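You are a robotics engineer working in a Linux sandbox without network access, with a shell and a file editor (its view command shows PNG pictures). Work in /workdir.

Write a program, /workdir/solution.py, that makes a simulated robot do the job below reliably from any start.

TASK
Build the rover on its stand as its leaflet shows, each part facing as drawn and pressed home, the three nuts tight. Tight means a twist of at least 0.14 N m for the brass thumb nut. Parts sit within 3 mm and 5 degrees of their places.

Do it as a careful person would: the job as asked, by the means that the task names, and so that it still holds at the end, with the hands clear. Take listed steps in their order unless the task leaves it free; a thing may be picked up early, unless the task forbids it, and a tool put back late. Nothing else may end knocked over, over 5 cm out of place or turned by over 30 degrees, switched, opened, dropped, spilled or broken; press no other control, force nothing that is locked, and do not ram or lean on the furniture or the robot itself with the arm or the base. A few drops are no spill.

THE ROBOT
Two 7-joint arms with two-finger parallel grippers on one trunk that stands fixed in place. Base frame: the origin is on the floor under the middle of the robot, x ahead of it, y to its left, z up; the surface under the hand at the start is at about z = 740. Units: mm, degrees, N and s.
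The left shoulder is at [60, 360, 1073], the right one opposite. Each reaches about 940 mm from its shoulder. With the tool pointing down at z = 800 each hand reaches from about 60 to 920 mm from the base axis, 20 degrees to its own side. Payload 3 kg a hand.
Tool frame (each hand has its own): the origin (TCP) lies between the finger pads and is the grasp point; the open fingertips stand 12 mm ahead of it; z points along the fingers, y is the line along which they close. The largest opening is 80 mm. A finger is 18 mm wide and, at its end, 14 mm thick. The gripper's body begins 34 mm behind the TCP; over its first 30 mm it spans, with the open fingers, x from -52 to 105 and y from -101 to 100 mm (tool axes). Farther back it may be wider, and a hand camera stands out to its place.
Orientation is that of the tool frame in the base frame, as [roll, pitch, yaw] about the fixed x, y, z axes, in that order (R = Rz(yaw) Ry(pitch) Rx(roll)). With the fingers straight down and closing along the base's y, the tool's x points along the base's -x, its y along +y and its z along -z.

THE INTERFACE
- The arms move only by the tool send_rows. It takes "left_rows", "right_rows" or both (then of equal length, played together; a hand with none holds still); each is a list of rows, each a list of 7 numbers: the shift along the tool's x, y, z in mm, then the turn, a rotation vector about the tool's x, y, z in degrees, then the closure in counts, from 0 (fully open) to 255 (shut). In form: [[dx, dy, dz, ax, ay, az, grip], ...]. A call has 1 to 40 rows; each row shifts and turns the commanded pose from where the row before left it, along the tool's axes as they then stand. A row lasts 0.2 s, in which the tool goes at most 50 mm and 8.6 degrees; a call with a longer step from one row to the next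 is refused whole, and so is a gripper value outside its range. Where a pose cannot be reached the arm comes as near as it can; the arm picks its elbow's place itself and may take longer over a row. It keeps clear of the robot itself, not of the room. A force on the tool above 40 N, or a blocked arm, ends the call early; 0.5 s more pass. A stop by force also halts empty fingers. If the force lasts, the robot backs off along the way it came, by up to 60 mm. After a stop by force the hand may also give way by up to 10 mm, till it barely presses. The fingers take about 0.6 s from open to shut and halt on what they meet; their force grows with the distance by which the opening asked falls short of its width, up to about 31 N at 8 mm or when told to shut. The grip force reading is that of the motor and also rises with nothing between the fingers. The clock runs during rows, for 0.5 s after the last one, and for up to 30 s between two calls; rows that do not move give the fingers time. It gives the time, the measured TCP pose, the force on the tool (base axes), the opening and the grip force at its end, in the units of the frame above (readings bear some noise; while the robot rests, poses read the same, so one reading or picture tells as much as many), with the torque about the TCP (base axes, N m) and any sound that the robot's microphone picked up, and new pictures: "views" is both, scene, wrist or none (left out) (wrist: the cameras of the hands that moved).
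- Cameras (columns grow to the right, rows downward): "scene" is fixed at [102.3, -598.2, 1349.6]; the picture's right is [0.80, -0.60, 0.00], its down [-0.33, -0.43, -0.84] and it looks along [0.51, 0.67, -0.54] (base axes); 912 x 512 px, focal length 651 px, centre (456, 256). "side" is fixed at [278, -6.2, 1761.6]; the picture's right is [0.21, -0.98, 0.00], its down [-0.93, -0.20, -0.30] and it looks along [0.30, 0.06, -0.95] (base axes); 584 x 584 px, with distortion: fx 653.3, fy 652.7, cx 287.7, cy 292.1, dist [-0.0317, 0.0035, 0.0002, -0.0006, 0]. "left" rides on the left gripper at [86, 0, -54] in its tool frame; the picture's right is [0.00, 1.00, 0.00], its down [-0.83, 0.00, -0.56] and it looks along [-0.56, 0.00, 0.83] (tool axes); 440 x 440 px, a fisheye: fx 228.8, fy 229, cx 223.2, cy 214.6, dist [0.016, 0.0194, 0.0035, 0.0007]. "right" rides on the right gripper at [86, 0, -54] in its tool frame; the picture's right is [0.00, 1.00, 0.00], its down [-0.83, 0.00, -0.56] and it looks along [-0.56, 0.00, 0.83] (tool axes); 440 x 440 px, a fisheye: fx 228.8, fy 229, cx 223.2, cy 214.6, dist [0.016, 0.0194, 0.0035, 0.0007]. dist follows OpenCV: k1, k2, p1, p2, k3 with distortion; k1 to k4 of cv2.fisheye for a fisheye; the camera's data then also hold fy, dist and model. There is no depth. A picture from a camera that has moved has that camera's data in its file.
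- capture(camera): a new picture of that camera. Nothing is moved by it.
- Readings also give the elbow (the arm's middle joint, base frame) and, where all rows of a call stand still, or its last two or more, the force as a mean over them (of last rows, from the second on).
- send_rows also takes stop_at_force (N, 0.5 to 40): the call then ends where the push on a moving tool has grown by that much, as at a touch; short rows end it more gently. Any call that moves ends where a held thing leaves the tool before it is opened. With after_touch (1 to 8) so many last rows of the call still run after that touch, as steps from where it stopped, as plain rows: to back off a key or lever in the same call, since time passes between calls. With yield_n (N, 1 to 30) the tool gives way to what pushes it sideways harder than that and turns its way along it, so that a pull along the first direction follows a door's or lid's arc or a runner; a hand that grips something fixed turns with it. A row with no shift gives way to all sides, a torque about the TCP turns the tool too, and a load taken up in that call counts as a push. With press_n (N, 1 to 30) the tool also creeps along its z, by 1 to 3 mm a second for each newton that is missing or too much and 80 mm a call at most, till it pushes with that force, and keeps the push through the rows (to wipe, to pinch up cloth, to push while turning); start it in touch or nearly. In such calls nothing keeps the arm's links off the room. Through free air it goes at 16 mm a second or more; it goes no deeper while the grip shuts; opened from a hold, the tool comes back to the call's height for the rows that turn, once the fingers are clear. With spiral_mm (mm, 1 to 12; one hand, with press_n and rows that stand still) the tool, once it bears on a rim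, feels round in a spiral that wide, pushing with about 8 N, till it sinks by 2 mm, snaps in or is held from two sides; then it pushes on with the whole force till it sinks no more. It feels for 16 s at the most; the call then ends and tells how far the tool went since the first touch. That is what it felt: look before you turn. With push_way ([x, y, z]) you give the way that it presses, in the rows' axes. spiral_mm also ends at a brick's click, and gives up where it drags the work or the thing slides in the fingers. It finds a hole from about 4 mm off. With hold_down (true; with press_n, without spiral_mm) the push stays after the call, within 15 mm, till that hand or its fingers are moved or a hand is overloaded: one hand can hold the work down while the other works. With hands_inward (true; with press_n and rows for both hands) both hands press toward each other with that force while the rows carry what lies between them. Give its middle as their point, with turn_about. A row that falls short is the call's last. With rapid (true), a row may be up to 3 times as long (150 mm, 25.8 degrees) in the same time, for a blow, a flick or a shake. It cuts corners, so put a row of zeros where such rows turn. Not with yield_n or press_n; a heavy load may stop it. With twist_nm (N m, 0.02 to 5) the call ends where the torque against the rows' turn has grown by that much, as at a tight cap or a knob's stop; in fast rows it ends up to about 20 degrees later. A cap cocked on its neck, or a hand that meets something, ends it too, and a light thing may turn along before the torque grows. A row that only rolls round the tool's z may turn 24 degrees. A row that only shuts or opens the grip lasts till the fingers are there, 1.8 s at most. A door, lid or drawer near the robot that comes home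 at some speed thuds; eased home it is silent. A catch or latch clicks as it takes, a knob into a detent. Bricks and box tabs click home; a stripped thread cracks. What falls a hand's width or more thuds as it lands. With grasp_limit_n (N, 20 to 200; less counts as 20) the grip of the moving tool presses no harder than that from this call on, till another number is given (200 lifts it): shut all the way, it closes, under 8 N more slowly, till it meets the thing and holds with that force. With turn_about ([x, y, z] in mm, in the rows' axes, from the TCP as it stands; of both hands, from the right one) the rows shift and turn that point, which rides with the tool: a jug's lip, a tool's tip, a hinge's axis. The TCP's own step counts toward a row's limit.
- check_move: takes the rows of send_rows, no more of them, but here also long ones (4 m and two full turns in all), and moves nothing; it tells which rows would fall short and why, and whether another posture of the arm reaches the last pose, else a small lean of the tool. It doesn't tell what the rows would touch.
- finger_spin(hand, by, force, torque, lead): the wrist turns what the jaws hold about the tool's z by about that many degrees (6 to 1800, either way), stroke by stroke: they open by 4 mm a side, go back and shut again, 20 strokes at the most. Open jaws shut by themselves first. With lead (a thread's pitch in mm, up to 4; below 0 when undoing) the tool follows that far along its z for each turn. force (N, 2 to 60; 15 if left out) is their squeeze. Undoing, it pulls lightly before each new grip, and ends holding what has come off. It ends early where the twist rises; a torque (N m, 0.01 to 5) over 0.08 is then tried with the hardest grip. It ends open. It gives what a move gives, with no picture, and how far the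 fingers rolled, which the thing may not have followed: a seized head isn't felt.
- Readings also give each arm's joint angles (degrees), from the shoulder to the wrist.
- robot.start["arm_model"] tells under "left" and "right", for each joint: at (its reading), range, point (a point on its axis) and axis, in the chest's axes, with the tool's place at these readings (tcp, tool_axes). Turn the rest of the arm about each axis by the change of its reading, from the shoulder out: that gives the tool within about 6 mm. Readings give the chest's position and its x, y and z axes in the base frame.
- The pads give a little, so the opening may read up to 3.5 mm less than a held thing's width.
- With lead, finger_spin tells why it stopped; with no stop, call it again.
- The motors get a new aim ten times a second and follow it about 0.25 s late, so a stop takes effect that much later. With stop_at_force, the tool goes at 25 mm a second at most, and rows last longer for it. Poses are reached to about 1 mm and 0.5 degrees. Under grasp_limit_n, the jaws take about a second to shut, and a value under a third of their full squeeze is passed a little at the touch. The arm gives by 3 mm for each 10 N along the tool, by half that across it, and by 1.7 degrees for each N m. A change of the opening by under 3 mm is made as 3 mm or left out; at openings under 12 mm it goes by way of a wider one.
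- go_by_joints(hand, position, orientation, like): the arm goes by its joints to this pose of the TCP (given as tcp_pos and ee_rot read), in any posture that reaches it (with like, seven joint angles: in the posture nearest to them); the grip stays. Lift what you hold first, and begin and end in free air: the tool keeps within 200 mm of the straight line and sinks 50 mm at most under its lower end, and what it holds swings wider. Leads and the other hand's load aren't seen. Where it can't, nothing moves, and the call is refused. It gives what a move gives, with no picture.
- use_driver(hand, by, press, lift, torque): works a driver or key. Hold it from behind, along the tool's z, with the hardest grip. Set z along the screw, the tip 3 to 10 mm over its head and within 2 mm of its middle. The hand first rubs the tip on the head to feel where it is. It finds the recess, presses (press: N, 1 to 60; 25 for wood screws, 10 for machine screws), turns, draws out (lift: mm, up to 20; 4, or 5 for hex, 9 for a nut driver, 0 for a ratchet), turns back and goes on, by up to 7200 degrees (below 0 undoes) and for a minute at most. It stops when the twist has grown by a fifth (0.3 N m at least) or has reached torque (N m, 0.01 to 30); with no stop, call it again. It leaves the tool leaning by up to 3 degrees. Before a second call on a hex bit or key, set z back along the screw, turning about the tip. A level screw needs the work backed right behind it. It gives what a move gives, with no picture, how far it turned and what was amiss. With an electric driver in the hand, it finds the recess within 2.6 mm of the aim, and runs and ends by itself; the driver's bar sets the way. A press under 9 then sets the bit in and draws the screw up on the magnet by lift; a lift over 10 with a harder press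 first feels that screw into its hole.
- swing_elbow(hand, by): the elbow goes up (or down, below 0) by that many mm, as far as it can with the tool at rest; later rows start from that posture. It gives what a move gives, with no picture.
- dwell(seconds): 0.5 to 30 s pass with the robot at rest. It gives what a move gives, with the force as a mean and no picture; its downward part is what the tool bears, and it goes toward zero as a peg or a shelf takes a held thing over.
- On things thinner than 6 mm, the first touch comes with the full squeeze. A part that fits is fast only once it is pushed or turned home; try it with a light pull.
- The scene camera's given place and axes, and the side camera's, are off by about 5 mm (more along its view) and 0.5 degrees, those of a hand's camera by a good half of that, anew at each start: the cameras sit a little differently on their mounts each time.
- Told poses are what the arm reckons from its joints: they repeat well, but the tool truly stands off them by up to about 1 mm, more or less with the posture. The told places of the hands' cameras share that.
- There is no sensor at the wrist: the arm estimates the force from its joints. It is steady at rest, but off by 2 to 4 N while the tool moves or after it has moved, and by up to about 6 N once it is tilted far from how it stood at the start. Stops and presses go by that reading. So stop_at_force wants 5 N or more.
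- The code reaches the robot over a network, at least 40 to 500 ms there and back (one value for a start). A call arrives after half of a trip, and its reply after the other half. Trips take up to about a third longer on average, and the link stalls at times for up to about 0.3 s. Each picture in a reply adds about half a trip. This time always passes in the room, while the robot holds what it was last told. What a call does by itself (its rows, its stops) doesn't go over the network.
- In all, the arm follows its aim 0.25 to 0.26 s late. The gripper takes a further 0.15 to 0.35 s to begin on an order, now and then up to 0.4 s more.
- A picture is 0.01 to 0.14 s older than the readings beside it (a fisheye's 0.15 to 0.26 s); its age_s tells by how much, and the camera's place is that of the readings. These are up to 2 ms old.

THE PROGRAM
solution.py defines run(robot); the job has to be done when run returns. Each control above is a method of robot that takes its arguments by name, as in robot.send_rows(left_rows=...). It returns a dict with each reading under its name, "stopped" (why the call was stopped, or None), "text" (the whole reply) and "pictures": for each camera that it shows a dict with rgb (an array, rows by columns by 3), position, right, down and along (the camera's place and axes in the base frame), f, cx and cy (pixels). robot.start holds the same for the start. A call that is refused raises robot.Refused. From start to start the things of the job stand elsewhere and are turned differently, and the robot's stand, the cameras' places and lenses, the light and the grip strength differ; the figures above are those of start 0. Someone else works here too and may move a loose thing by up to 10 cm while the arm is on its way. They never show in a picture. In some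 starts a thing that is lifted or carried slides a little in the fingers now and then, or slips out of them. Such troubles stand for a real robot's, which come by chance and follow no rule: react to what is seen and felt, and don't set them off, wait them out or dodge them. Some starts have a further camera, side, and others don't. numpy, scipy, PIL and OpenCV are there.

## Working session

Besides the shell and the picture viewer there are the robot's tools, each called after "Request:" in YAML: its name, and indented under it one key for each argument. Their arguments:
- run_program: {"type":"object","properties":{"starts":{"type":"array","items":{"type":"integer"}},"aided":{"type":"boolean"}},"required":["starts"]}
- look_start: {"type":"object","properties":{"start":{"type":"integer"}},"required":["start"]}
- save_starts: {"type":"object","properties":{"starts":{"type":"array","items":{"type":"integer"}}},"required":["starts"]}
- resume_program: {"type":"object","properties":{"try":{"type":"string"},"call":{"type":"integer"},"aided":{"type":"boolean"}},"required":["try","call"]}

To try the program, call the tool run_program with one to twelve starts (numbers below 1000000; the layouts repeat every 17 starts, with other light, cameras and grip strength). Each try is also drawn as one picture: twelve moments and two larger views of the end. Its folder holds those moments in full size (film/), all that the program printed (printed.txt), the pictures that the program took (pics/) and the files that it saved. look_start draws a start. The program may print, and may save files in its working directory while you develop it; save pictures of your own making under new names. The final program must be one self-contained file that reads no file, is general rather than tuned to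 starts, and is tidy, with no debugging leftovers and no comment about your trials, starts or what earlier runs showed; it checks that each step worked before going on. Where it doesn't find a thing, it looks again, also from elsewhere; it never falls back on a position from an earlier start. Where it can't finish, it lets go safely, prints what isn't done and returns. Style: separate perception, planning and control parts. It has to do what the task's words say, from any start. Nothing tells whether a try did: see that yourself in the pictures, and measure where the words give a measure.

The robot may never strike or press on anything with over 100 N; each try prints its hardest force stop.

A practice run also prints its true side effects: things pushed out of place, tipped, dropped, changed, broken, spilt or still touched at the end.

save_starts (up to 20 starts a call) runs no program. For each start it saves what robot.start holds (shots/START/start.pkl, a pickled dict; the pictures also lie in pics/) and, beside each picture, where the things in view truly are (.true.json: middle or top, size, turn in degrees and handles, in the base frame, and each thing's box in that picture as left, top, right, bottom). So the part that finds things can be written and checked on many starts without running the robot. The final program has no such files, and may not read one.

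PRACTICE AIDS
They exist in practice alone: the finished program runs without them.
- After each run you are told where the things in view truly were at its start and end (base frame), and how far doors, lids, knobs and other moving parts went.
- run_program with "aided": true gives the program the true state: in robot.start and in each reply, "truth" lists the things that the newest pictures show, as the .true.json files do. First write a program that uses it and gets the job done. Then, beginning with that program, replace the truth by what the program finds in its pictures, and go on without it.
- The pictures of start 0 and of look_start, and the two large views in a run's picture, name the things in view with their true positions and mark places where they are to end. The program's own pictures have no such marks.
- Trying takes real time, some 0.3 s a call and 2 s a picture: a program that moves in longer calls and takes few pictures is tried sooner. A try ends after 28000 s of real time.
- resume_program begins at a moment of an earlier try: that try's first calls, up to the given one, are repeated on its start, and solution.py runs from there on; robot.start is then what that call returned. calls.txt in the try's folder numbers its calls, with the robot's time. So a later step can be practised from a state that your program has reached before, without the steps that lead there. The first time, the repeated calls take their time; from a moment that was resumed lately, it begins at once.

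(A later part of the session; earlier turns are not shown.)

```bash
cd /workdir; ls -la . src dev; wc -l src/*; cat src/a_geometry.py
```

```text
.:
total 48
drwxr-xr-x  9 agent agent 4096 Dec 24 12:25 .
drwxr-xr-x 22 root  root  4096 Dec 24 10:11 ..
drwxr-xr-x  3 agent agent 4096 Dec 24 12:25 dev
drwxr-xr-x  2 agent agent 4096 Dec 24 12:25 old
drwxr-xr-x  2 agent agent 4096 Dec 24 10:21 pics
drwxr-xr-x 21 agent agent 4096 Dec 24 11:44 runs
drwxr-xr-x 19 agent agent 4096 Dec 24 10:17 shots
-rw-r--r--  1 agent agent 5463 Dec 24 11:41 solution.py
drwxr-xr-x  2 agent agent 4096 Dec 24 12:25 src
drwxr-xr-x  3 agent agent 4096 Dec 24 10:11 start0

dev:
total 4992
drwxr-xr-x 3 agent agent    4096 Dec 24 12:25 .
drwxr-xr-x 9 agent agent    4096 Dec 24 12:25 ..
drwxr-xr-x 2 agent agent    4096 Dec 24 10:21 __pycache__
-rw-r--r-- 1 agent agent    2467 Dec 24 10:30 ba0.py
-rw-r--r-- 1 agent agent     176 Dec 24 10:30 cal0.npy
-rw-r--r-- 1 agent agent    4613 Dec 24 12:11 cal8.pkl
-rw-r--r-- 1 agent agent    3107 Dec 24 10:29 camlib.py
-rw-r--r-- 1 agent agent    1165 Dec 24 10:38 chassis.pkl
-rw-r--r-- 1 agent agent    1169 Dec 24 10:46 chassis2.pkl
-rw-r--r-- 1 agent agent    1129 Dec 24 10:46 chassis3.pkl
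-rw-r--r-- 1 agent agent 4884139 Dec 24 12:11 colours.pkl
-rw-r--r-- 1 agent agent    1349 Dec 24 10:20 ctl0.py
-rw-r--r-- 1 agent agent    2138 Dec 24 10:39 ctl1.py
-rw-r--r-- 1 agent agent     443 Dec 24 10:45 fit2.py
-rw-r--r-- 1 agent agent    2120 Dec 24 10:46 fit3.py
-rw-r--r-- 1 agent agent    2916 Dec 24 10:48 fit4.py
-rw-r--r-- 1 agent agent    1969 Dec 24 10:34 fit_chassis.py
-rw-r--r-- 1 agent agent    4342 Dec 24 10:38 fit_parts.py
-rw-r--r-- 1 agent agent     760 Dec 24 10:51 lay.py
-rw-r--r-- 1 agent agent   43615 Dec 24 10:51 layouts.pkl
-rw-r--r-- 1 agent agent    2317 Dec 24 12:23 lib.py
-rw-r--r-- 1 agent agent     400 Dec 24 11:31 logview.py
-rw-r--r-- 1 agent agent     756 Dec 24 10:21 mont.py
-rw-r--r-- 1 agent agent    1073 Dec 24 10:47 o1.py
-rw-r--r-- 1 agent agent     954 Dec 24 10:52 o2.py
-rw-r--r-- 1 agent agent    5937 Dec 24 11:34 shapes0.py
-rw-r--r-- 1 agent agent     569 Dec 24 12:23 t_bench.py
-rw-r--r-- 1 agent agent    1199 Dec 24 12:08 t_cal.py
-rw-r--r-- 1 agent agent     529 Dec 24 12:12 t_cls.py
-rw-r--r-- 1 agent agent    1547 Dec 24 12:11 t_col.py
-rw-r--r-- 1 agent agent     861 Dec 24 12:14 t_dbg.py
-rw-r--r-- 1 agent agent    1489 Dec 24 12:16 t_find.py
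-rw-r--r-- 1 agent agent    2125 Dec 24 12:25 t_plan.py
-rw-r--r-- 1 agent agent     698 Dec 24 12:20 t_w.py
-rw-r--r-- 1 agent agent    3196 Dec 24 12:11 true8_12.pkl
-rw-r--r-- 1 agent agent    3196 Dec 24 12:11 true8_13.pkl
-rw-r--r-- 1 agent agent    3196 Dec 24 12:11 true8_14.pkl
-rw-r--r-- 1 agent agent    3196 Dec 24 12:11 true8_2.pkl
-rw-r--r-- 1 agent agent    3196 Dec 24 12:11 true8_22.pkl
-rw-r--r-- 1 agent agent    3196 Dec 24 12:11 true8_4.pkl
-rw-r--r-- 1 agent agent    3196 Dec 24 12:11 true8_7.pkl
-rw-r--r-- 1 agent agent    3196 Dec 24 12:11 true8_8.pkl
-rw-r--r-- 1 agent agent    3196 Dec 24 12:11 true8_9.pkl

src:
total 80
drwxr-xr-x 2 agent agent  4096 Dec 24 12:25 .
drwxr-xr-x 9 agent agent  4096 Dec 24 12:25 ..
-rw-r--r-- 1 agent agent  2310 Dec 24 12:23 a_geometry.py
-rw-r--r-- 1 agent agent 10873 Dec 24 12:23 b_shapes.py
-rw-r--r-- 1 agent agent 11038 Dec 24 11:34 c_render.py
-rw-r--r-- 1 agent agent  6555 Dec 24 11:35 d_fit.py
-rw-r--r-- 1 agent agent 11370 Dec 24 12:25 e_find.py
-rw-r--r-- 1 agent agent 14043 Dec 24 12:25 f_plan.py
-rw-r--r-- 1 agent agent  4658 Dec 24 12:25 g_arm.py
  100 src/a_geometry.py
  217 src/b_shapes.py
  201 src/c_render.py
  130 src/d_fit.py
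  199 src/e_find.py
  272 src/f_plan.py
   98 src/g_arm.py
 1217 total
import functools
import itertools
import math

import cv2
import numpy as np
from scipy.ndimage import maximum_filter1d, minimum_filter1d
from scipy.spatial.transform import Rotation

# ----------------------------------------------------------------------------
# Geometry.  A pose is a 4 x 4 matrix; lengths are in mm, angles in degrees.
# ----------------------------------------------------------------------------

UP = np.array([0.0, 0.0, 1.0])


def shift(x=0.0, y=0.0, z=0.0):
    pose = np.eye(4)
    pose[:3, 3] = x, y, z
    return pose


def turn(x=0.0, y=0.0, z=0.0):
    """The pose that turns by a rotation vector."""
    pose = np.eye(4)
    pose[:3, :3] = cv2.Rodrigues(np.radians([float(x), float(y), float(z)]))[0]
    return pose


def nudge(step):
    """The pose for six numbers: a shift and a rotation vector."""
    pose = turn(*step[3:6])
    pose[:3, 3] = step[:3]
    return pose


def six(pose):
    """The inverse of nudge."""
    return np.r_[pose[:3, 3], Rotation.from_matrix(pose[:3, :3]).as_rotvec(degrees=True)]


def inverse(pose):
    out = np.eye(4)
    out[:3, :3] = pose[:3, :3].T
    out[:3, 3] = -pose[:3, 3] @ pose[:3, :3]
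    return out


def carry(pose, points):
    return np.asarray(points, float) @ pose[:3, :3].T + pose[:3, 3]


def placed(pose, position):
    """The same orientation at another position."""
    out = pose.copy()
    out[:3, 3] = position
    return out


def moved(pose, vector):
    return placed(pose, pose[:3, 3] + vector)


def raised(pose, height):
    return moved(pose, height * UP)


def spun(pose, point, angle):
    """A pose turned about the upright line through a point."""
    return shift(*point) @ turn(z=angle) @ shift(*-np.asarray(point)) @ pose


def apart(a, b):
    """The distance and the angle between two poses."""
    way = six(inverse(a) @ b)
    return length(way[:3]), length(way[3:])


def heading(vector):
    return math.degrees(math.atan2(vector[1], vector[0]))


def wrap(angle):
    return (angle + 180.0) % 360.0 - 180.0


def angle_between(a, b):
    return math.degrees(math.acos(np.clip(np.dot(a, b) / np.linalg.norm(a) / np.linalg.norm(b), -1, 1)))


def length(vector):
    return float(np.linalg.norm(vector))


def unit(vector):
    return vector / length(vector)


def first(pair):
    return pair[0]
```

```bash
cd /workdir; cat src/b_shapes.py
```

```text
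# ----------------------------------------------------------------------------
# The kit.  Shapes are lists of solids.  A part's frame has its origin in the
# middle of its underside and the axes of the rover: x to the rear, z up.
# ----------------------------------------------------------------------------

# Colours as multiples of the colour of the bench.
COLOURS = dict(
    bench=(1, 1, 1), vague=(1, 1, 1), plate=(1.15, .98, 1.08), tab=(1.35, 1.12, 1.2), black=(.33, .28, .32),
    white=(1.5, 1.28, 1.36), yellow=(1.62, 1.14, .35), blue=(.48, .68, 1.28), red=(1.15, .33, .31), orange=(1.65, .75, .33),
    green=(.62, 1.02, .56), board=(.33, .65, .49), teal=(.27, .65, .72), purple=(.72, .42, .87), brass=(1.25, .85, .32),
    steel=(1.08, .94, 1), finger=(1.1, .98, 1.1), hole=(.36, .32, .32))
MATERIALS = list(COLOURS)
VAGUE = MATERIALS.index("vague")


class Solid:
    """A box, or a cylinder along its own z."""

    def __init__(self, material, pose, half, round_=False):
        self.material, self.pose, self.half, self.round = MATERIALS.index(material), pose, np.array(half, float), round_


def about(middle, size):
    return middle - size / 2, middle + size / 2


def box(material, x, y, z):
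    low, high = np.sort([x, y, z]).T
    return Solid(material, shift(*(low + high) / 2), (high - low) / 2)


def rod(material, radius, x, y, z):
    """A cylinder along that one of x, y, z which is given as a span."""
    axis = [isinstance(value, tuple) for value in (x, y, z)].index(True)
    pose = shift(np.mean(x), np.mean(y), np.mean(z)) @ (turn(y=90), turn(x=90), turn())[axis]
    return Solid(material, pose, (radius, radius, np.ptp((x, y, z)[axis]) / 2), True)


def socket(material, x, y, inner, wall, z):
    return ([box(material, about(x + s * (inner[0] + wall) / 2, wall), about(y, inner[1] + 2 * wall), z) for s in (-1, 1)]
            + [box(material, about(x, inner[0]), about(y + s * (inner[1] + wall) / 2, wall), z) for s in (-1, 1)])


def slab(material, x, y, z):
    """A plate whose rounded corners are left out of any comparison."""
    return [box(material, x, y, z)] + [rod("vague", 2.5, a, b, (z[0], z[1] + 0.1))
                                       for a in (x[0] + 1, x[1] - 1) for b in (y[0] + 1, y[1] - 1)]


STUDS = ((58, 0), (-24, 41), (-24, -41))
STUD_TOP = 37.8
BENCH_TOP = 740.0
CHASSIS_HEIGHT = 30.0
CRADLE_HEIGHT = 31.0


def chassis_shape():
    shape = slab("plate", (-80, 80), (-51, 51), (-3, 0)) + socket("black", -69, 0, (10.7, 22.8), 2.6, (0, 6.2))
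    for x in (-40, -8):
        shape += [box("black", about(x, 20.7), about(0, 52.7), (0, 2.1)), box("white", about(x + 1, 3), about(12, 6), (0, 2.3)),
                  box("white", about(x, 8), about(-12, 2), (0, 2.3)), box("white", about(x, 2), about(-12, 8), (0, 2.3))]
        for s, colour in ((1, "black"), (-1, "red")):
            shape.append(box(colour, about(x, 13.7), about(s * 27.3, 3.2), (0, 12.7)))
            shape += [box("black", about(x + t * 9, 2.9), about(s * 17.5, 6.7), (0, 9.2)) for t in (-1, 1)]
    for s, colour in ((1, "yellow"), (-1, "blue")):
        shape += socket(colour, 44, s * 38, (64.3, 19.4), 3.4, (0, 5.2))
    return shape + [rod("steel", 2.7, x, y, (0, STUD_TOP)) for x, y in STUDS]


def stand_shape():
    """The stand has the frame of a chassis that sits in the middle of it."""
    shape = [box("tab", about(82.5, 4.6), about(0, 40), (-25, 2.6)), box("tab", (-100, 100), about(0, 111.4), (-28, -25))]
    for s in (-1, 1):
        shape.append(box("tab", about(-82.5, 4.6), about(s * 32, 24), (-25, 2.6)))
        shape += [box("tab", about(x, 20), about(s * 53.8, 4.6), (-25, 2.6)) for x in (-55, 15)]
    return shape


def battery_shape():
    return [rod("green", 7, 0, (-10.8, 25), 7), rod("red", 7, 0, (-23.8, -10.8), 7),
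            rod("steel", 2.3, 0, (-25, -23.8), 7), rod("steel", 5, 0, (25, 25.2), 7)]


def motor_shape(colour, side):
    can = rod("steel", 1, (-28.5, -12), 0, 11)
    can.half[:2] = 9.5, 8.5
    return [box(colour, (-4, 32), about(0, 19), (0, 22)), box(colour, (-12, -4), about(0, 18.5), (0, 20)), can,
            box("black", (-32, -28.5), about(0, 15), about(11, 20)),
            rod("tab", 3.6, 20.2, (side * 9, side * 16.3), 12), rod("tab", 2.3, 20.2, (side * 16.3, side * 27.5), 12)]


def bumper_shape():
    return [box("orange", about(0, 13.6), about(0, 55.6), (7.6, 17)), box("black", about(0, 10), about(0, 22), (0, 7.6)),
            box("orange", (-13.9, -11.4), about(0, 75.3), (8.5, 16.8))] + [
                rod("steel", 2.3, (-11.4, -6.8), y, 12.3) for y in (-20, 20)]


def sleeve_shape():
    return [rod("white", 7.1, 0, 0, (0, 28)), rod("hole", 3.2, 0, 0, (-0.1, 28.1))]


def deck_shape():
    shape = slab("board", (-56, 56), (-50, 50), (0, 2.2)) + socket("teal", -44, 0, (10, 22.1), 3.3, (2.2, 8.5))
    shape += socket("red", 12, 33, (22.1, 10), 3.3, (2.2, 8.5)) + socket("purple", 12, -33, (22.1, 10), 3.3, (2.2, 8.5))
    shape += [box("black", about(-3.8, 20), about(0, 20), (2.2, 20.3)), box("black", about(20, 12), about(0, 12), (2.2, 3.7))]
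    return shape + [rod("plate", 3.4, x - 16, y, (-0.05, 2.25)) for x, y in STUDS]


def nut_shape():
    return [rod("brass", 10.8, 0, 0, (5.3, 15.5)), rod("brass", 6.9, 0, 0, (0, 5.3))]


def module_shape(colour, can, post):
    return [box(colour, about(0, 33.7), about(0, 21.8), (7.4, 10)), box("black", about(0, 22), about(0, 10), (0, 7.4)),
            box("steel", about(can[0], can[1]), about(0, can[2]), (10, can[3])), rod("black", post[1], post[0], 0, (10, post[2]))]


def sensor_shape():
    shape = [box("teal", (4.4, 7), about(0, 43.4), (7.6, 28)), box("black", about(1.4, 10), about(0, 22), (0, 7.6))]
    for y in (-13.1, 13.1):
        shape += [rod("steel", 7.8, (-6.4, 4.4), y, 18.3), rod("hole", 6.5, (-6.5, -6.4), y, 18.3)]
    return shape


def wheel_shape():
    """The wheel's origin is its centre; the hub faces -y."""
    return [rod("black", 27.8, 0, about(0, 17.6), 0), rod("white", 20.8, 0, about(0, 18), 0),
            rod("orange", 7, 0, (-9.8, 0), 0), rod("hole", 1.2, 0, (0, 9.1), 0)]


def cradle_shape():
    """The cradle has the frame of the wheel that stands in it."""
    return [box("plate", (-36, 36), (-14, 14), (-31, -28))] + [
        box("plate", (s * 15, s * 24), (-14, 14), (-28, -21)) for s in (-1, 1)]


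def finger_shape(width):
    shape = []
    for s in (-1, 1):
        near, pad, back = s * width / 2, s * (width / 2 + 8.5), s * (width / 2 + 14)
        shape += [box("black", (-9, 9), (near, pad), (-6, 12)), box("finger", (-9, 9), (pad, back), (-6, 12)),
                  Solid("finger", shift(0, near + s * 16, -13) @ turn(x=s * 30), (10, 3.5, 10)),
                  box("finger", (-10.5, 10.5), (near + s * 13, near + s * 25), (-36, -22))]
    return shape


HAND = [box("finger", (-28, 28), (-101, 101), (-110, -34)), box("black", (-52, -28), (-18, 18), (-85, -47)),
        box("black", (68, 105), (-15, 15), (-74, -37)), box("black", (28, 86), (-10, 10), (-100, -58)),
        box("finger", (-55, 55), (-55, 55), (-260, -100))]
SHAPES = {
    "chassis": chassis_shape(), "stand": stand_shape(), "battery": battery_shape(), "bumper": bumper_shape(), "sleeve": sleeve_shape(),
    "yellow motor": motor_shape("yellow", 1), "blue motor": motor_shape("blue", -1), "deck": deck_shape(),
    "nut": nut_shape(), "sensor": sensor_shape(), "wheel": wheel_shape(), "cradle": cradle_shape(),
    "cradled wheel": wheel_shape() + cradle_shape(),
    "radio": module_shape("purple", (-3.5, 16.6, 17.6, 18), (12, 2.1, 39.5)),
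    "driver": module_shape("red", (-4.5, 15, 18, 20.2), (10.5, 4.3, 20.2))}
ROUND = {"battery": 1, "wheel": 1, "sleeve": 2, "nut": 2}


def surface(shape, spacing):
    """Points all over a shape."""
    clouds = []
    for solid in shape:
        if solid.material != VAGUE:
            axes = [np.linspace(-1, 1, int(2 * half / spacing) + 2) for half in solid.half]
            points = np.vstack([np.stack(np.meshgrid(*axes[:k], (-1, 1), *axes[k + 1:]), -1).reshape(-1, 3) for k in range(3)])
            if solid.round:
                points[:, :2] *= (np.abs(points[:, :2]).max(1) / (np.hypot(points[:, 0], points[:, 1]) + 1e-9))[:, None]
            clouds.append(carry(solid.pose, points * solid.half))
    return np.vstack(clouds).astype(np.float32)


@functools.lru_cache(maxsize=None)
def cloud(kind, spacing):
    return surface(SHAPES[kind], spacing)


class Step:
    """One part of the leaflet: its seat in the chassis's frame, and the way that it goes in.

    It can first touch at the distance entry from its seat; nearer than inside it has found its socket."""

    def __init__(self, name, kind, seat, entry, inside, snaps=False, way=(0, 0, -1)):
        self.name, self.kind, self.seat, self.entry, self.inside = name, kind, seat, entry, inside
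        self.snaps, self.way = snaps, np.array(way, float)


STUD_NAMES = "rear", "left", "right"
STEPS = [
    Step("front battery", "battery", shift(-40, 0, 2.1), 11, 5.5, True),
    Step("rear battery", "battery", shift(-8, 0, 2.1), 11, 5.5, True),
    Step("bumper", "bumper", shift(-68.5, 0, 0.3), 6.5, 3.8, True),
    Step("yellow motor", "yellow motor", shift(44, 38, 0), 5.5, 3.2, True),
    Step("blue motor", "blue motor", shift(44, -38, 0), 5.5, 3.2, True),
    *(Step(name + " sleeve", "sleeve", shift(*stud), STUD_TOP, 1.5) for name, stud in zip(STUD_NAMES, STUDS)),
    Step("deck", "deck", shift(16, 0, 28), 10, 2.2),
    *(Step(name + " nut", "nut", shift(*stud, 30.2), 8, 8) for name, stud in zip(STUD_NAMES, STUDS)),
    Step("sensor", "sensor", shift(-29.4, 0, 30.6), 6.5, 3.8, True),
    Step("driver module", "driver", shift(28, 33, 30.6), 6.5, 3.8, True),
    Step("radio module", "radio", shift(28, -33, 30.6), 6.5, 3.8, True),
    Step("left wheel", "wheel", shift(64, 62, 11.5) @ turn(z=180), 12, 6, True, (0, -1, 0)),
    Step("right wheel", "wheel", shift(64, -62, 11.5), 12, 6, True, (0, 1, 0))]

# Where the fingers may hold each part: the middle of the pinch, the yaw of the tool, the width between the fingers,
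# and how far the fingertips may reach past the middle, best first.
PINCHES = {
    "battery": [((0, 0, 7), 90, 14, (3.5, 2.3, 1.2))],
    "bumper": [((1.5, 0, 12.3), 0, 55.6, (5, 3))],
    "yellow motor": [((2, 0, 14), 0, 19, (6, 3.5))],
    "blue motor": [((2, 0, 14), 0, 19, (6, 3.5))],
    "sleeve": [((0, 0, 20), 0, 14.2, (6, 3))],
    "deck": [((-3.8, 0, 14), 90, 20, (5.5, 3.5)), ((-3.8, 0, 14), 0, 20, (4, 2))],
    "nut": [((0, 0, 10.4), 0, 21.6, (2.8, 1.5, 0))],
    "sensor": [((0.3, 0, 19), 90, 13.4, (5.5, 3)), ((5.7, 0, 23), 0, 43.4, (4, 2))],
    "driver": [((0, 0, 8.7), 90, 33.7, (4.5, 2.5)), ((3.5, 0, 8.7), 0, 21.8, (4.5, 2.5))],
    "radio": [((0, 0, 8.7), 90, 33.7, (4.5, 2.5)), ((3.5, 0, 8.7), 0, 21.8, (4.5, 2.5))],
    "wheel": [((0, -2, 0), 90, 55.6, (6.5, 4)), ((0, -5, 0), 90, 55.6, (5, 2.5))]}
```

```bash
cd /workdir; cat src/c_render.py src/d_fit.py
```

```text
# ----------------------------------------------------------------------------
# Perception: pictures, drawing of shapes, fitting of drawn shapes to pictures
# ----------------------------------------------------------------------------


FAR = 1e4
SHARPNESS = 0.8


class Lens:
    """The fisheye of a hand camera, with two by two rays for each pixel."""

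    def __init__(self, data):
        self.focal = np.array([data["f"], data.get("fy", data["f"])], float)
        self.centre = np.array([data["cx"], data["cy"]], float)
        self.dist = np.asarray(data["dist"], float)
        self.rows, self.cols = data["rgb"].shape[:2]
        row, col = np.mgrid[:2 * self.rows, :2 * self.cols]
        fine = (np.dstack([col, row]) + np.random.default_rng(0).random(col.shape + (2,))) / 2 - 0.5
        row, col = np.mgrid[:self.rows, :self.cols]
        self.rays = {1: self.ray(np.dstack([col, row])).astype(np.float32), 2: self.ray(fine).astype(np.float32)}

    def pixel(self, points):
        radial = np.hypot(points[..., 0], points[..., 1]) + 1e-9
        angle = np.arctan2(radial, points[..., 2])
        return points[..., :2] * (self._bend(angle) / radial)[..., None] * self.focal + self.centre

    def ray(self, pixels):
        flat = (np.asarray(pixels, float) - self.centre) / self.focal
        bent = np.hypot(flat[..., 0], flat[..., 1]) + 1e-9
        angles = np.linspace(0, 1.6, 3200)
        angle = np.interp(bent, self._bend(angles), angles)
        return np.concatenate([flat * (np.sin(angle) / bent)[..., None], np.cos(angle)[..., None]], -1)

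    def _bend(self, angle):
        square, k = angle * angle, self.dist
        return angle * (1 + square * (k[0] + square * (k[1] + square * (k[2] + square * k[3]))))


class Drawing:
    """Solids cast into a window (left, top, right, bottom) of a picture.

    scene lists (shape, pose in the camera's frame).  For each ray, face holds the number of the face that it meets
    (0 for none) and depth how far away that is."""

    CORNERS = np.array([c for c in itertools.product((-1, 0, 1), repeat=3)], float)

    def __init__(self, lens, scene, window, fineness):
        self.window, self.fineness = window, fineness
        left, top, right, bottom = (fineness * edge for edge in window)
        self.rays = lens.rays[fineness][top:bottom, left:right]
        self.face = np.zeros(self.rays.shape[:2], np.int32)
        self.depth = np.full(self.rays.shape[:2], FAR, np.float32)
        self.solids = [(owner, solid, pose @ solid.pose) for owner, (shape, pose) in enumerate(scene) for solid in shape]
        for number, (_, solid, pose) in enumerate(self.solids):
            outline = (lens.pixel(carry(pose, self.CORNERS * solid.half)) + 0.5) * fineness - (left, top)
            slack = 2 + 0.04 * np.ptp(outline, axis=0).max()
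            (x0, y0), (x1, y1) = np.maximum(outline.min(0) - slack, 0).astype(int), (outline.max(0) + slack).astype(int)
            area = np.s_[y0:max(y1, 0), x0:max(x1, 0)]
            if self.depth[area].size:
                depth, side = self._cast(solid, pose, self.rays[area])
                nearer = depth < self.depth[area]
                self.depth[area][nearer] = depth[nearer]
                self.face[area][nearer] = side[nearer] + (1 + 3 * number)
        self.owner = np.array([-1] + [owner for owner, _, _ in self.solids for _ in range(3)])
        self.material = np.array([0] + [solid.material for _, solid, _ in self.solids for _ in range(3)])

    @staticmethod
    def _cast(solid, pose, rays):
        start = (-pose[:3, 3] @ pose[:3, :3] / solid.half).astype(np.float32)
        way = np.tensordot((pose[:3, :3] / solid.half).T.astype(np.float32), rays, (1, 2))
        with np.errstate(all="ignore"):
            pace = 1 / way
            middle, spread = -start[:, None, None] * pace, np.abs(pace)
            enter, leave = middle - spread, middle + spread
            if solid.round:
                square = way[0] * way[0] + way[1] * way[1]
                nearest = -(start[0] * way[0] + start[1] * way[1]) / square
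                chord = np.sqrt(nearest * nearest - (start[0] ** 2 + start[1] ** 2 - 1) / square)
                wall, side, out = nearest - chord, 0, nearest + chord
            else:
                wall, side, out = np.maximum(enter[0], enter[1]), enter[1] > enter[0], np.minimum(leave[0], leave[1])
            depth = np.maximum(wall, enter[2])
            met = (depth < np.minimum(out, leave[2])) & (depth > 0)
            return np.where(met, depth, np.float32(FAR)), np.where(enter[2] > wall, 2, side)

    def per_pixel(self, values):
        """A value for each ray, averaged over each pixel."""
        size = self.window[2] - self.window[0], self.window[3] - self.window[1]
        return cv2.resize(values.astype(np.float32, copy=False), size, interpolation=cv2.INTER_AREA)

    def per_face(self, values):
        """A value for each pixel, summed over each face."""
        spread = cv2.resize(values, self.face.shape[::-1], interpolation=cv2.INTER_NEAREST)
        return np.bincount(self.face.ravel(), spread.ravel(), len(self.owner)) / self.fineness ** 2

    def foremost(self, reach):
        """For each pixel, the face and the point nearest to the camera within reach: an edge moves with these."""
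        fine, size = self.fineness, 2 * reach * self.fineness + 1
        order = np.round(np.minimum(self.depth, 2000) * 4).astype(np.float64) * 4096 + self.face
        order = cv2.erode(order, np.ones((size, size), np.uint8))[::fine, ::fine]
        return (order % 4096).astype(int), self.rays[::fine, ::fine] * (order // 4096 / 4)[..., None]

    def lighting(self, up):
        """How bright each face should be: the light comes from above."""
        light = [1.0]
        for _, solid, pose in self.solids:
            rise = -np.sign(pose[:3, 3] @ pose[:3, :3]) * (up @ pose[:3, :3])
            if solid.round:
                rise[0] = 0.8 * math.sqrt(max(0.0, 1 - rise[2] ** 2))
            light.extend(0.62 + 0.38 * np.maximum(rise, -0.3))
        return np.array(light)


def blur(image, sigma):
    return cv2.GaussianBlur(image, (0, 0), sigma, borderType=cv2.BORDER_REPLICATE)


def window_around(lens, scene, margin):
    corners = np.vstack([carry(pose @ solid.pose, Drawing.CORNERS * solid.half) for shape, pose in scene for solid in shape])
    pixels = lens.pixel(corners)
    left, top = np.maximum(pixels.min(0) - margin, 0).astype(int)
    right, bottom = np.minimum(pixels.max(0) + margin, (lens.cols, lens.rows)).astype(int)
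    return (left, top, right, bottom) if right - left > 8 and bottom - top > 8 else None


class Comparison:
    """A drawing, coloured to match its window of a picture, and what is left over."""

    def __init__(self, view, drawing, softness, free_colours=True):
        left, top, right, bottom = drawing.window
        seen, usable = view.image[top:bottom, left:right], view.usable[top:bottom, left:right]
        sigma = math.hypot(SHARPNESS, softness)
        seen = blur(seen, softness) if softness else seen
        empty = blur(drawing.per_pixel(drawing.face == 0), sigma)
        vague = blur(drawing.per_pixel((drawing.material == VAGUE)[drawing.face]), sigma)
        backdrop = self._backdrop(seen, empty, usable, 2.0 + 3 * softness)
        tint, light = view.tints, drawing.lighting(view.up)
        shade = np.ones(len(light))
        self.weight = usable * np.clip(1 - 6 * vague, 0, 1)
        trust = self.weight * (1 - empty)
        for round_ in range(4 if free_colours else 1):
            if round_:
                tint, shade = self._recolour(drawing, seen - drawn, trust, sigma, tint, shade, light)
            colours = (tint[drawing.material] * (shade * light)[:, None]).astype(np.float32)
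            colours[0] = 0
            drawn = blur(drawing.per_pixel(colours[drawing.face]), sigma) + empty[..., None] * backdrop
        level = blur(self.weight * drawn.mean(2), 4 + 3 * softness) + 1e-3
        gain = (blur(self.weight * seen.mean(2), 4 + 3 * softness) + 1e-3) / level
        self.tint, self.seen, self.backdrop, self.empty = tint, seen, backdrop, empty
        self.drawn = drawn * gain[..., None] if free_colours else drawn
        self.scale = 1 / (0.25 * view.bench.mean() + blur(seen.mean(2), 2.5))
        self.error = self._emphasise(seen - self.drawn)

    def _emphasise(self, difference):
        """Shadows and highlights change the brightness, so differences of hue count for more."""
        return (difference - 0.55 * difference.mean(2, keepdims=True)) * self.scale[..., None]

    @staticmethod
    def _backdrop(seen, empty, usable, sigma):
        clear = (np.clip(empty * 12 - 11, 0, 1) * usable).astype(np.float32)
        total, weight = 1e-7 * seen, 1e-7
        for share, size in ((1, sigma), (0.003, 3 * sigma)):
            total = total + share * blur(seen * clear[..., None], size)
            weight = weight + share * blur(clear, size)[..., None]
        return total / weight

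    @staticmethod
    def _recolour(drawing, rest, trust, sigma, tint, shade, light):
        rest = blur(rest * trust[..., None], sigma)
        area = drawing.per_face(blur(trust, sigma))
        sums = np.stack([drawing.per_face(np.ascontiguousarray(rest[..., c])) for c in range(3)], 1)
        base = tint[drawing.material] * light[:, None]
        change = ((sums * base).sum(1) / (base * base).sum(1) - 4 * (shade - 1)) / (area + 4)
        change = np.clip(shade + change, 0.3, 2.5) - shade
        sums -= (change * area)[:, None] * base
        shade = shade + change
        bright = shade * light
        extent = np.bincount(drawing.material, area * bright * bright, len(tint)) + 4
        tint = tint + np.stack([np.bincount(drawing.material, sums[:, c] * bright, len(tint)) / extent for c in range(3)], 1)
        return np.maximum(tint, 3), shade

    def equations(self, lens, points, moving, motion):
        """Normal equations for a motion (points x 3 x freedoms, in the camera's frame) of the pixels that move."""
        slopes = [self._emphasise(cv2.Scharr(self.drawn, cv2.CV_32F, dx, 1 - dx) / 32)[moving] for dx in (1, 0)]
        points, error = points[moving].astype(float), self.error[moving]
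        here = lens.pixel(points)
        flow = np.stack([(lens.pixel(points + 0.01 * axis) - here) / 0.01 for axis in np.eye(3)], -1)
        slope = -np.stack(slopes, -1) @ flow @ motion
        size = (error * error).sum(1)
        edges = (slopes[0] ** 2 + slopes[1] ** 2).sum(1)
        weight = self.weight[moving] / (1 + size / (0.04 ** 2 + 0.5 * edges))
        weighted = (slope * weight[:, None, None]).reshape(-1, motion.shape[-1])
        return weighted.T @ slope.reshape(weighted.shape), weighted.T @ error.ravel()


def rigid_motion(points, frame):
    """How points move for a shift (mm) and a turn (degrees) in the axes of a frame."""
    arms = points - frame[:3, 3]
    axes = frame[:3, :3].T
    return np.stack([np.broadcast_to(a, arms.shape) for a in axes] + [np.cross(np.radians(a), arms) for a in axes], -1)


class Camera:
    """A hand camera, with what has been learned about its mount and about the colour of the bench in it."""

    def __init__(self, data):
        self.lens = Lens(data)
        self.mount = np.zeros(6)
        self.bench = None

    def bench_colour(self, image):
        pixels = image[:280:3, 30:-30:3].reshape(-1, 3)
        pixels = pixels[pixels[:, 1] > 35]
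        hues = np.log((pixels[:, ::2] + 1) / (pixels[:, 1:2] + 1))
        if self.bench is None:
            near = (hues[:, 0] < -0.06) & (hues[:, 0] > -0.5) & (hues[:, 1] < 0.0) & (hues[:, 1] > -0.35)
            self.bench = np.median(pixels[near], 0) if near.any() else np.array([100.0, 125.0, 108.0])
        hue = np.log(self.bench[::2] / self.bench[1])
        for _ in range(3):
            near = np.linalg.norm(hues - hue, axis=1) < 0.07
            if near.sum() < 300:
                return self.bench
            hue = np.median(hues[near], 0)
        return np.exp([hue[0], 0, hue[1]]) * np.percentile(pixels[near, 1], 60)


class View:
    """A picture of a hand camera, with the hand that took it."""

    def __init__(self, camera, data, tool, width):
        self.camera, self.lens, self.tool, self.width = camera, camera.lens, tool.copy(), width
        self.image = data["rgb"].astype(np.float32)
        self.told = shift(*data["position"])
        self.told[:3, :3] = Rotation.from_matrix(np.array([data["right"], data["down"], data["along"]]).T).as_matrix()
        self.up = self.told[2, :3]
        self.bench = camera.bench_colour(self.image)
        self.tints = np.array(list(COLOURS.values())) * self.bench
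        rays = self.lens.rays[1]
        in_tool = rays @ (tool[:3, :3].T @ self.told[:3, :3]).T.astype(np.float32)
        under_palm = (in_tool[..., 0] < 0) & (in_tool[..., 2] < -0.4 * in_tool[..., 0])
        self.usable = ((rays[..., 2] > 0.53) & ~under_palm).astype(np.float32)

    @property
    def pose(self):
        return self.told @ nudge(self.camera.mount)

    @property
    def fingers(self):
        return finger_shape(self.width), self.tool

    def pixel(self, points):
        return self.lens.pixel(carry(inverse(self.pose), points))

    def sees(self, point):
        col, row = np.round(self.pixel(point)).astype(int)
        return 8 <= col < self.lens.cols - 8 and 8 <= row < self.lens.rows - 8 and self.usable[row, col] > 0

    def on_level(self, pixels, height):
        """Where the rays of some pixels meet a level plane."""
        pose = self.pose
        rays = self.lens.ray(pixels) @ pose[:3, :3].T
        return pose[:3, 3] + rays * ((height - pose[2, 3]) / np.minimum(rays[..., 2:], -1e-3))

    def in_camera(self, scene):
        back = inverse(self.pose)
        return [(shape, back @ pose) for shape, pose in scene]


class Body:
    """A shape whose pose is to be fitted.  spread tells how far it may be off, in the axes of frame."""

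    def __init__(self, shape, pose, spread, frame=None):
        self.shape, self.pose, self.spread = shape, pose, np.maximum(spread, 1e-3)
        self.frame = pose if frame is None else frame
        self.in_frame = inverse(self.frame) @ pose
        self.step = np.zeros(6)


def body_equations(view, comparison, points, moving, frame):
    """Normal equations for a body and for the camera.  The body's size in the picture tells little of its distance."""
    seen = points[moving]
    receding = np.broadcast_to(seen.mean(0) * 2 / math.sqrt(len(seen)), seen.shape)[..., None]
    motion = np.dstack([rigid_motion(seen, frame), -rigid_motion(seen, np.eye(4)), receding])
    square, push = (term / 0.2 ** 2 for term in comparison.equations(view.lens, points, moving, motion))
    share = square[:12, 12] / (square[12, 12] + 1)
    return square[:12, :12] - np.outer(share, square[12, :12]), push[:12] - share * push[12]


def refine(views, bodies, others=(), levels=(2, 1, 0.5, 0, 0), focus=None, mounts=False):
    """Move the bodies, and with mounts the cameras, till their drawings match the views."""
    cameras = list({id(view.camera): view.camera for view in views}.values()) if mounts else []
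    spread = [body.spread for body in bodies] + [(3, 3, 3, 0.4, 0.4, 0.4)] * len(cameras)
    spread = np.concatenate(spread + [(0.25, 0.25, 0.25, 0.08, 0.08, 0.08) if len(views) > 1 else (1e-3,) * 6] * len(views))
    state = np.concatenate([body.step for body in bodies] + [camera.mount for camera in cameras] + [np.zeros(6 * len(views))])
    blocks = state.reshape(-1, 6)
    for softness in levels:
        normal, pull = np.diag(spread ** -2.0), -state / spread ** 2
        for number, view in enumerate(views, len(bodies) + len(cameras)):
            back = inverse(view.pose @ nudge(blocks[number]))
            scene = [(shape, back @ pose) for shape, pose in [(body.shape, body.pose) for body in bodies] + [view.fingers, *others]]
            window = window_around(view.lens, view.in_camera(focus) if focus else scene[:len(bodies)], 8 + 3 * int(softness))
            if window is None:
                continue
            drawing = Drawing(view.lens, scene, window, 1 if softness >= 1 else 2)
            comparison = Comparison(view, drawing, softness)
            face, points = drawing.foremost(2 + int(1.5 * softness))
            for index, body in enumerate(bodies):
                moving = (drawing.owner[face] == index) & (comparison.weight > 0)
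                if moving.sum() < 20:
                    continue
                frame = back @ body.frame @ shift(*body.step[:3])
                square, push = body_equations(view, comparison, points, moving, frame)
                spreading = np.zeros((12, len(state)))
                spreading[:6, 6 * index:6 * index + 6] = spreading[6:, 6 * number:6 * number + 6] = np.eye(6)
                if mounts:
                    first = 6 * (len(bodies) + cameras.index(view.camera))
                    spreading[6:, first:first + 6] = np.eye(6)
                normal += spreading.T @ square @ spreading
                pull += spreading.T @ push
        state += np.linalg.solve(normal, pull) * 1.35
        for body, step in zip(bodies, blocks):
            body.step, body.pose = step.copy(), body.frame @ nudge(step) @ body.in_frame
        for camera, mount in zip(cameras, blocks[len(bodies):]):
            camera.mount = mount.copy()
    return bodies[0].pose


def merged(scene):
    """Several shapes at their poses as one shape."""
    return [Solid(MATERIALS[solid.material], pose @ solid.pose, solid.half, solid.round) for shape, pose in scene for solid in shape]
```

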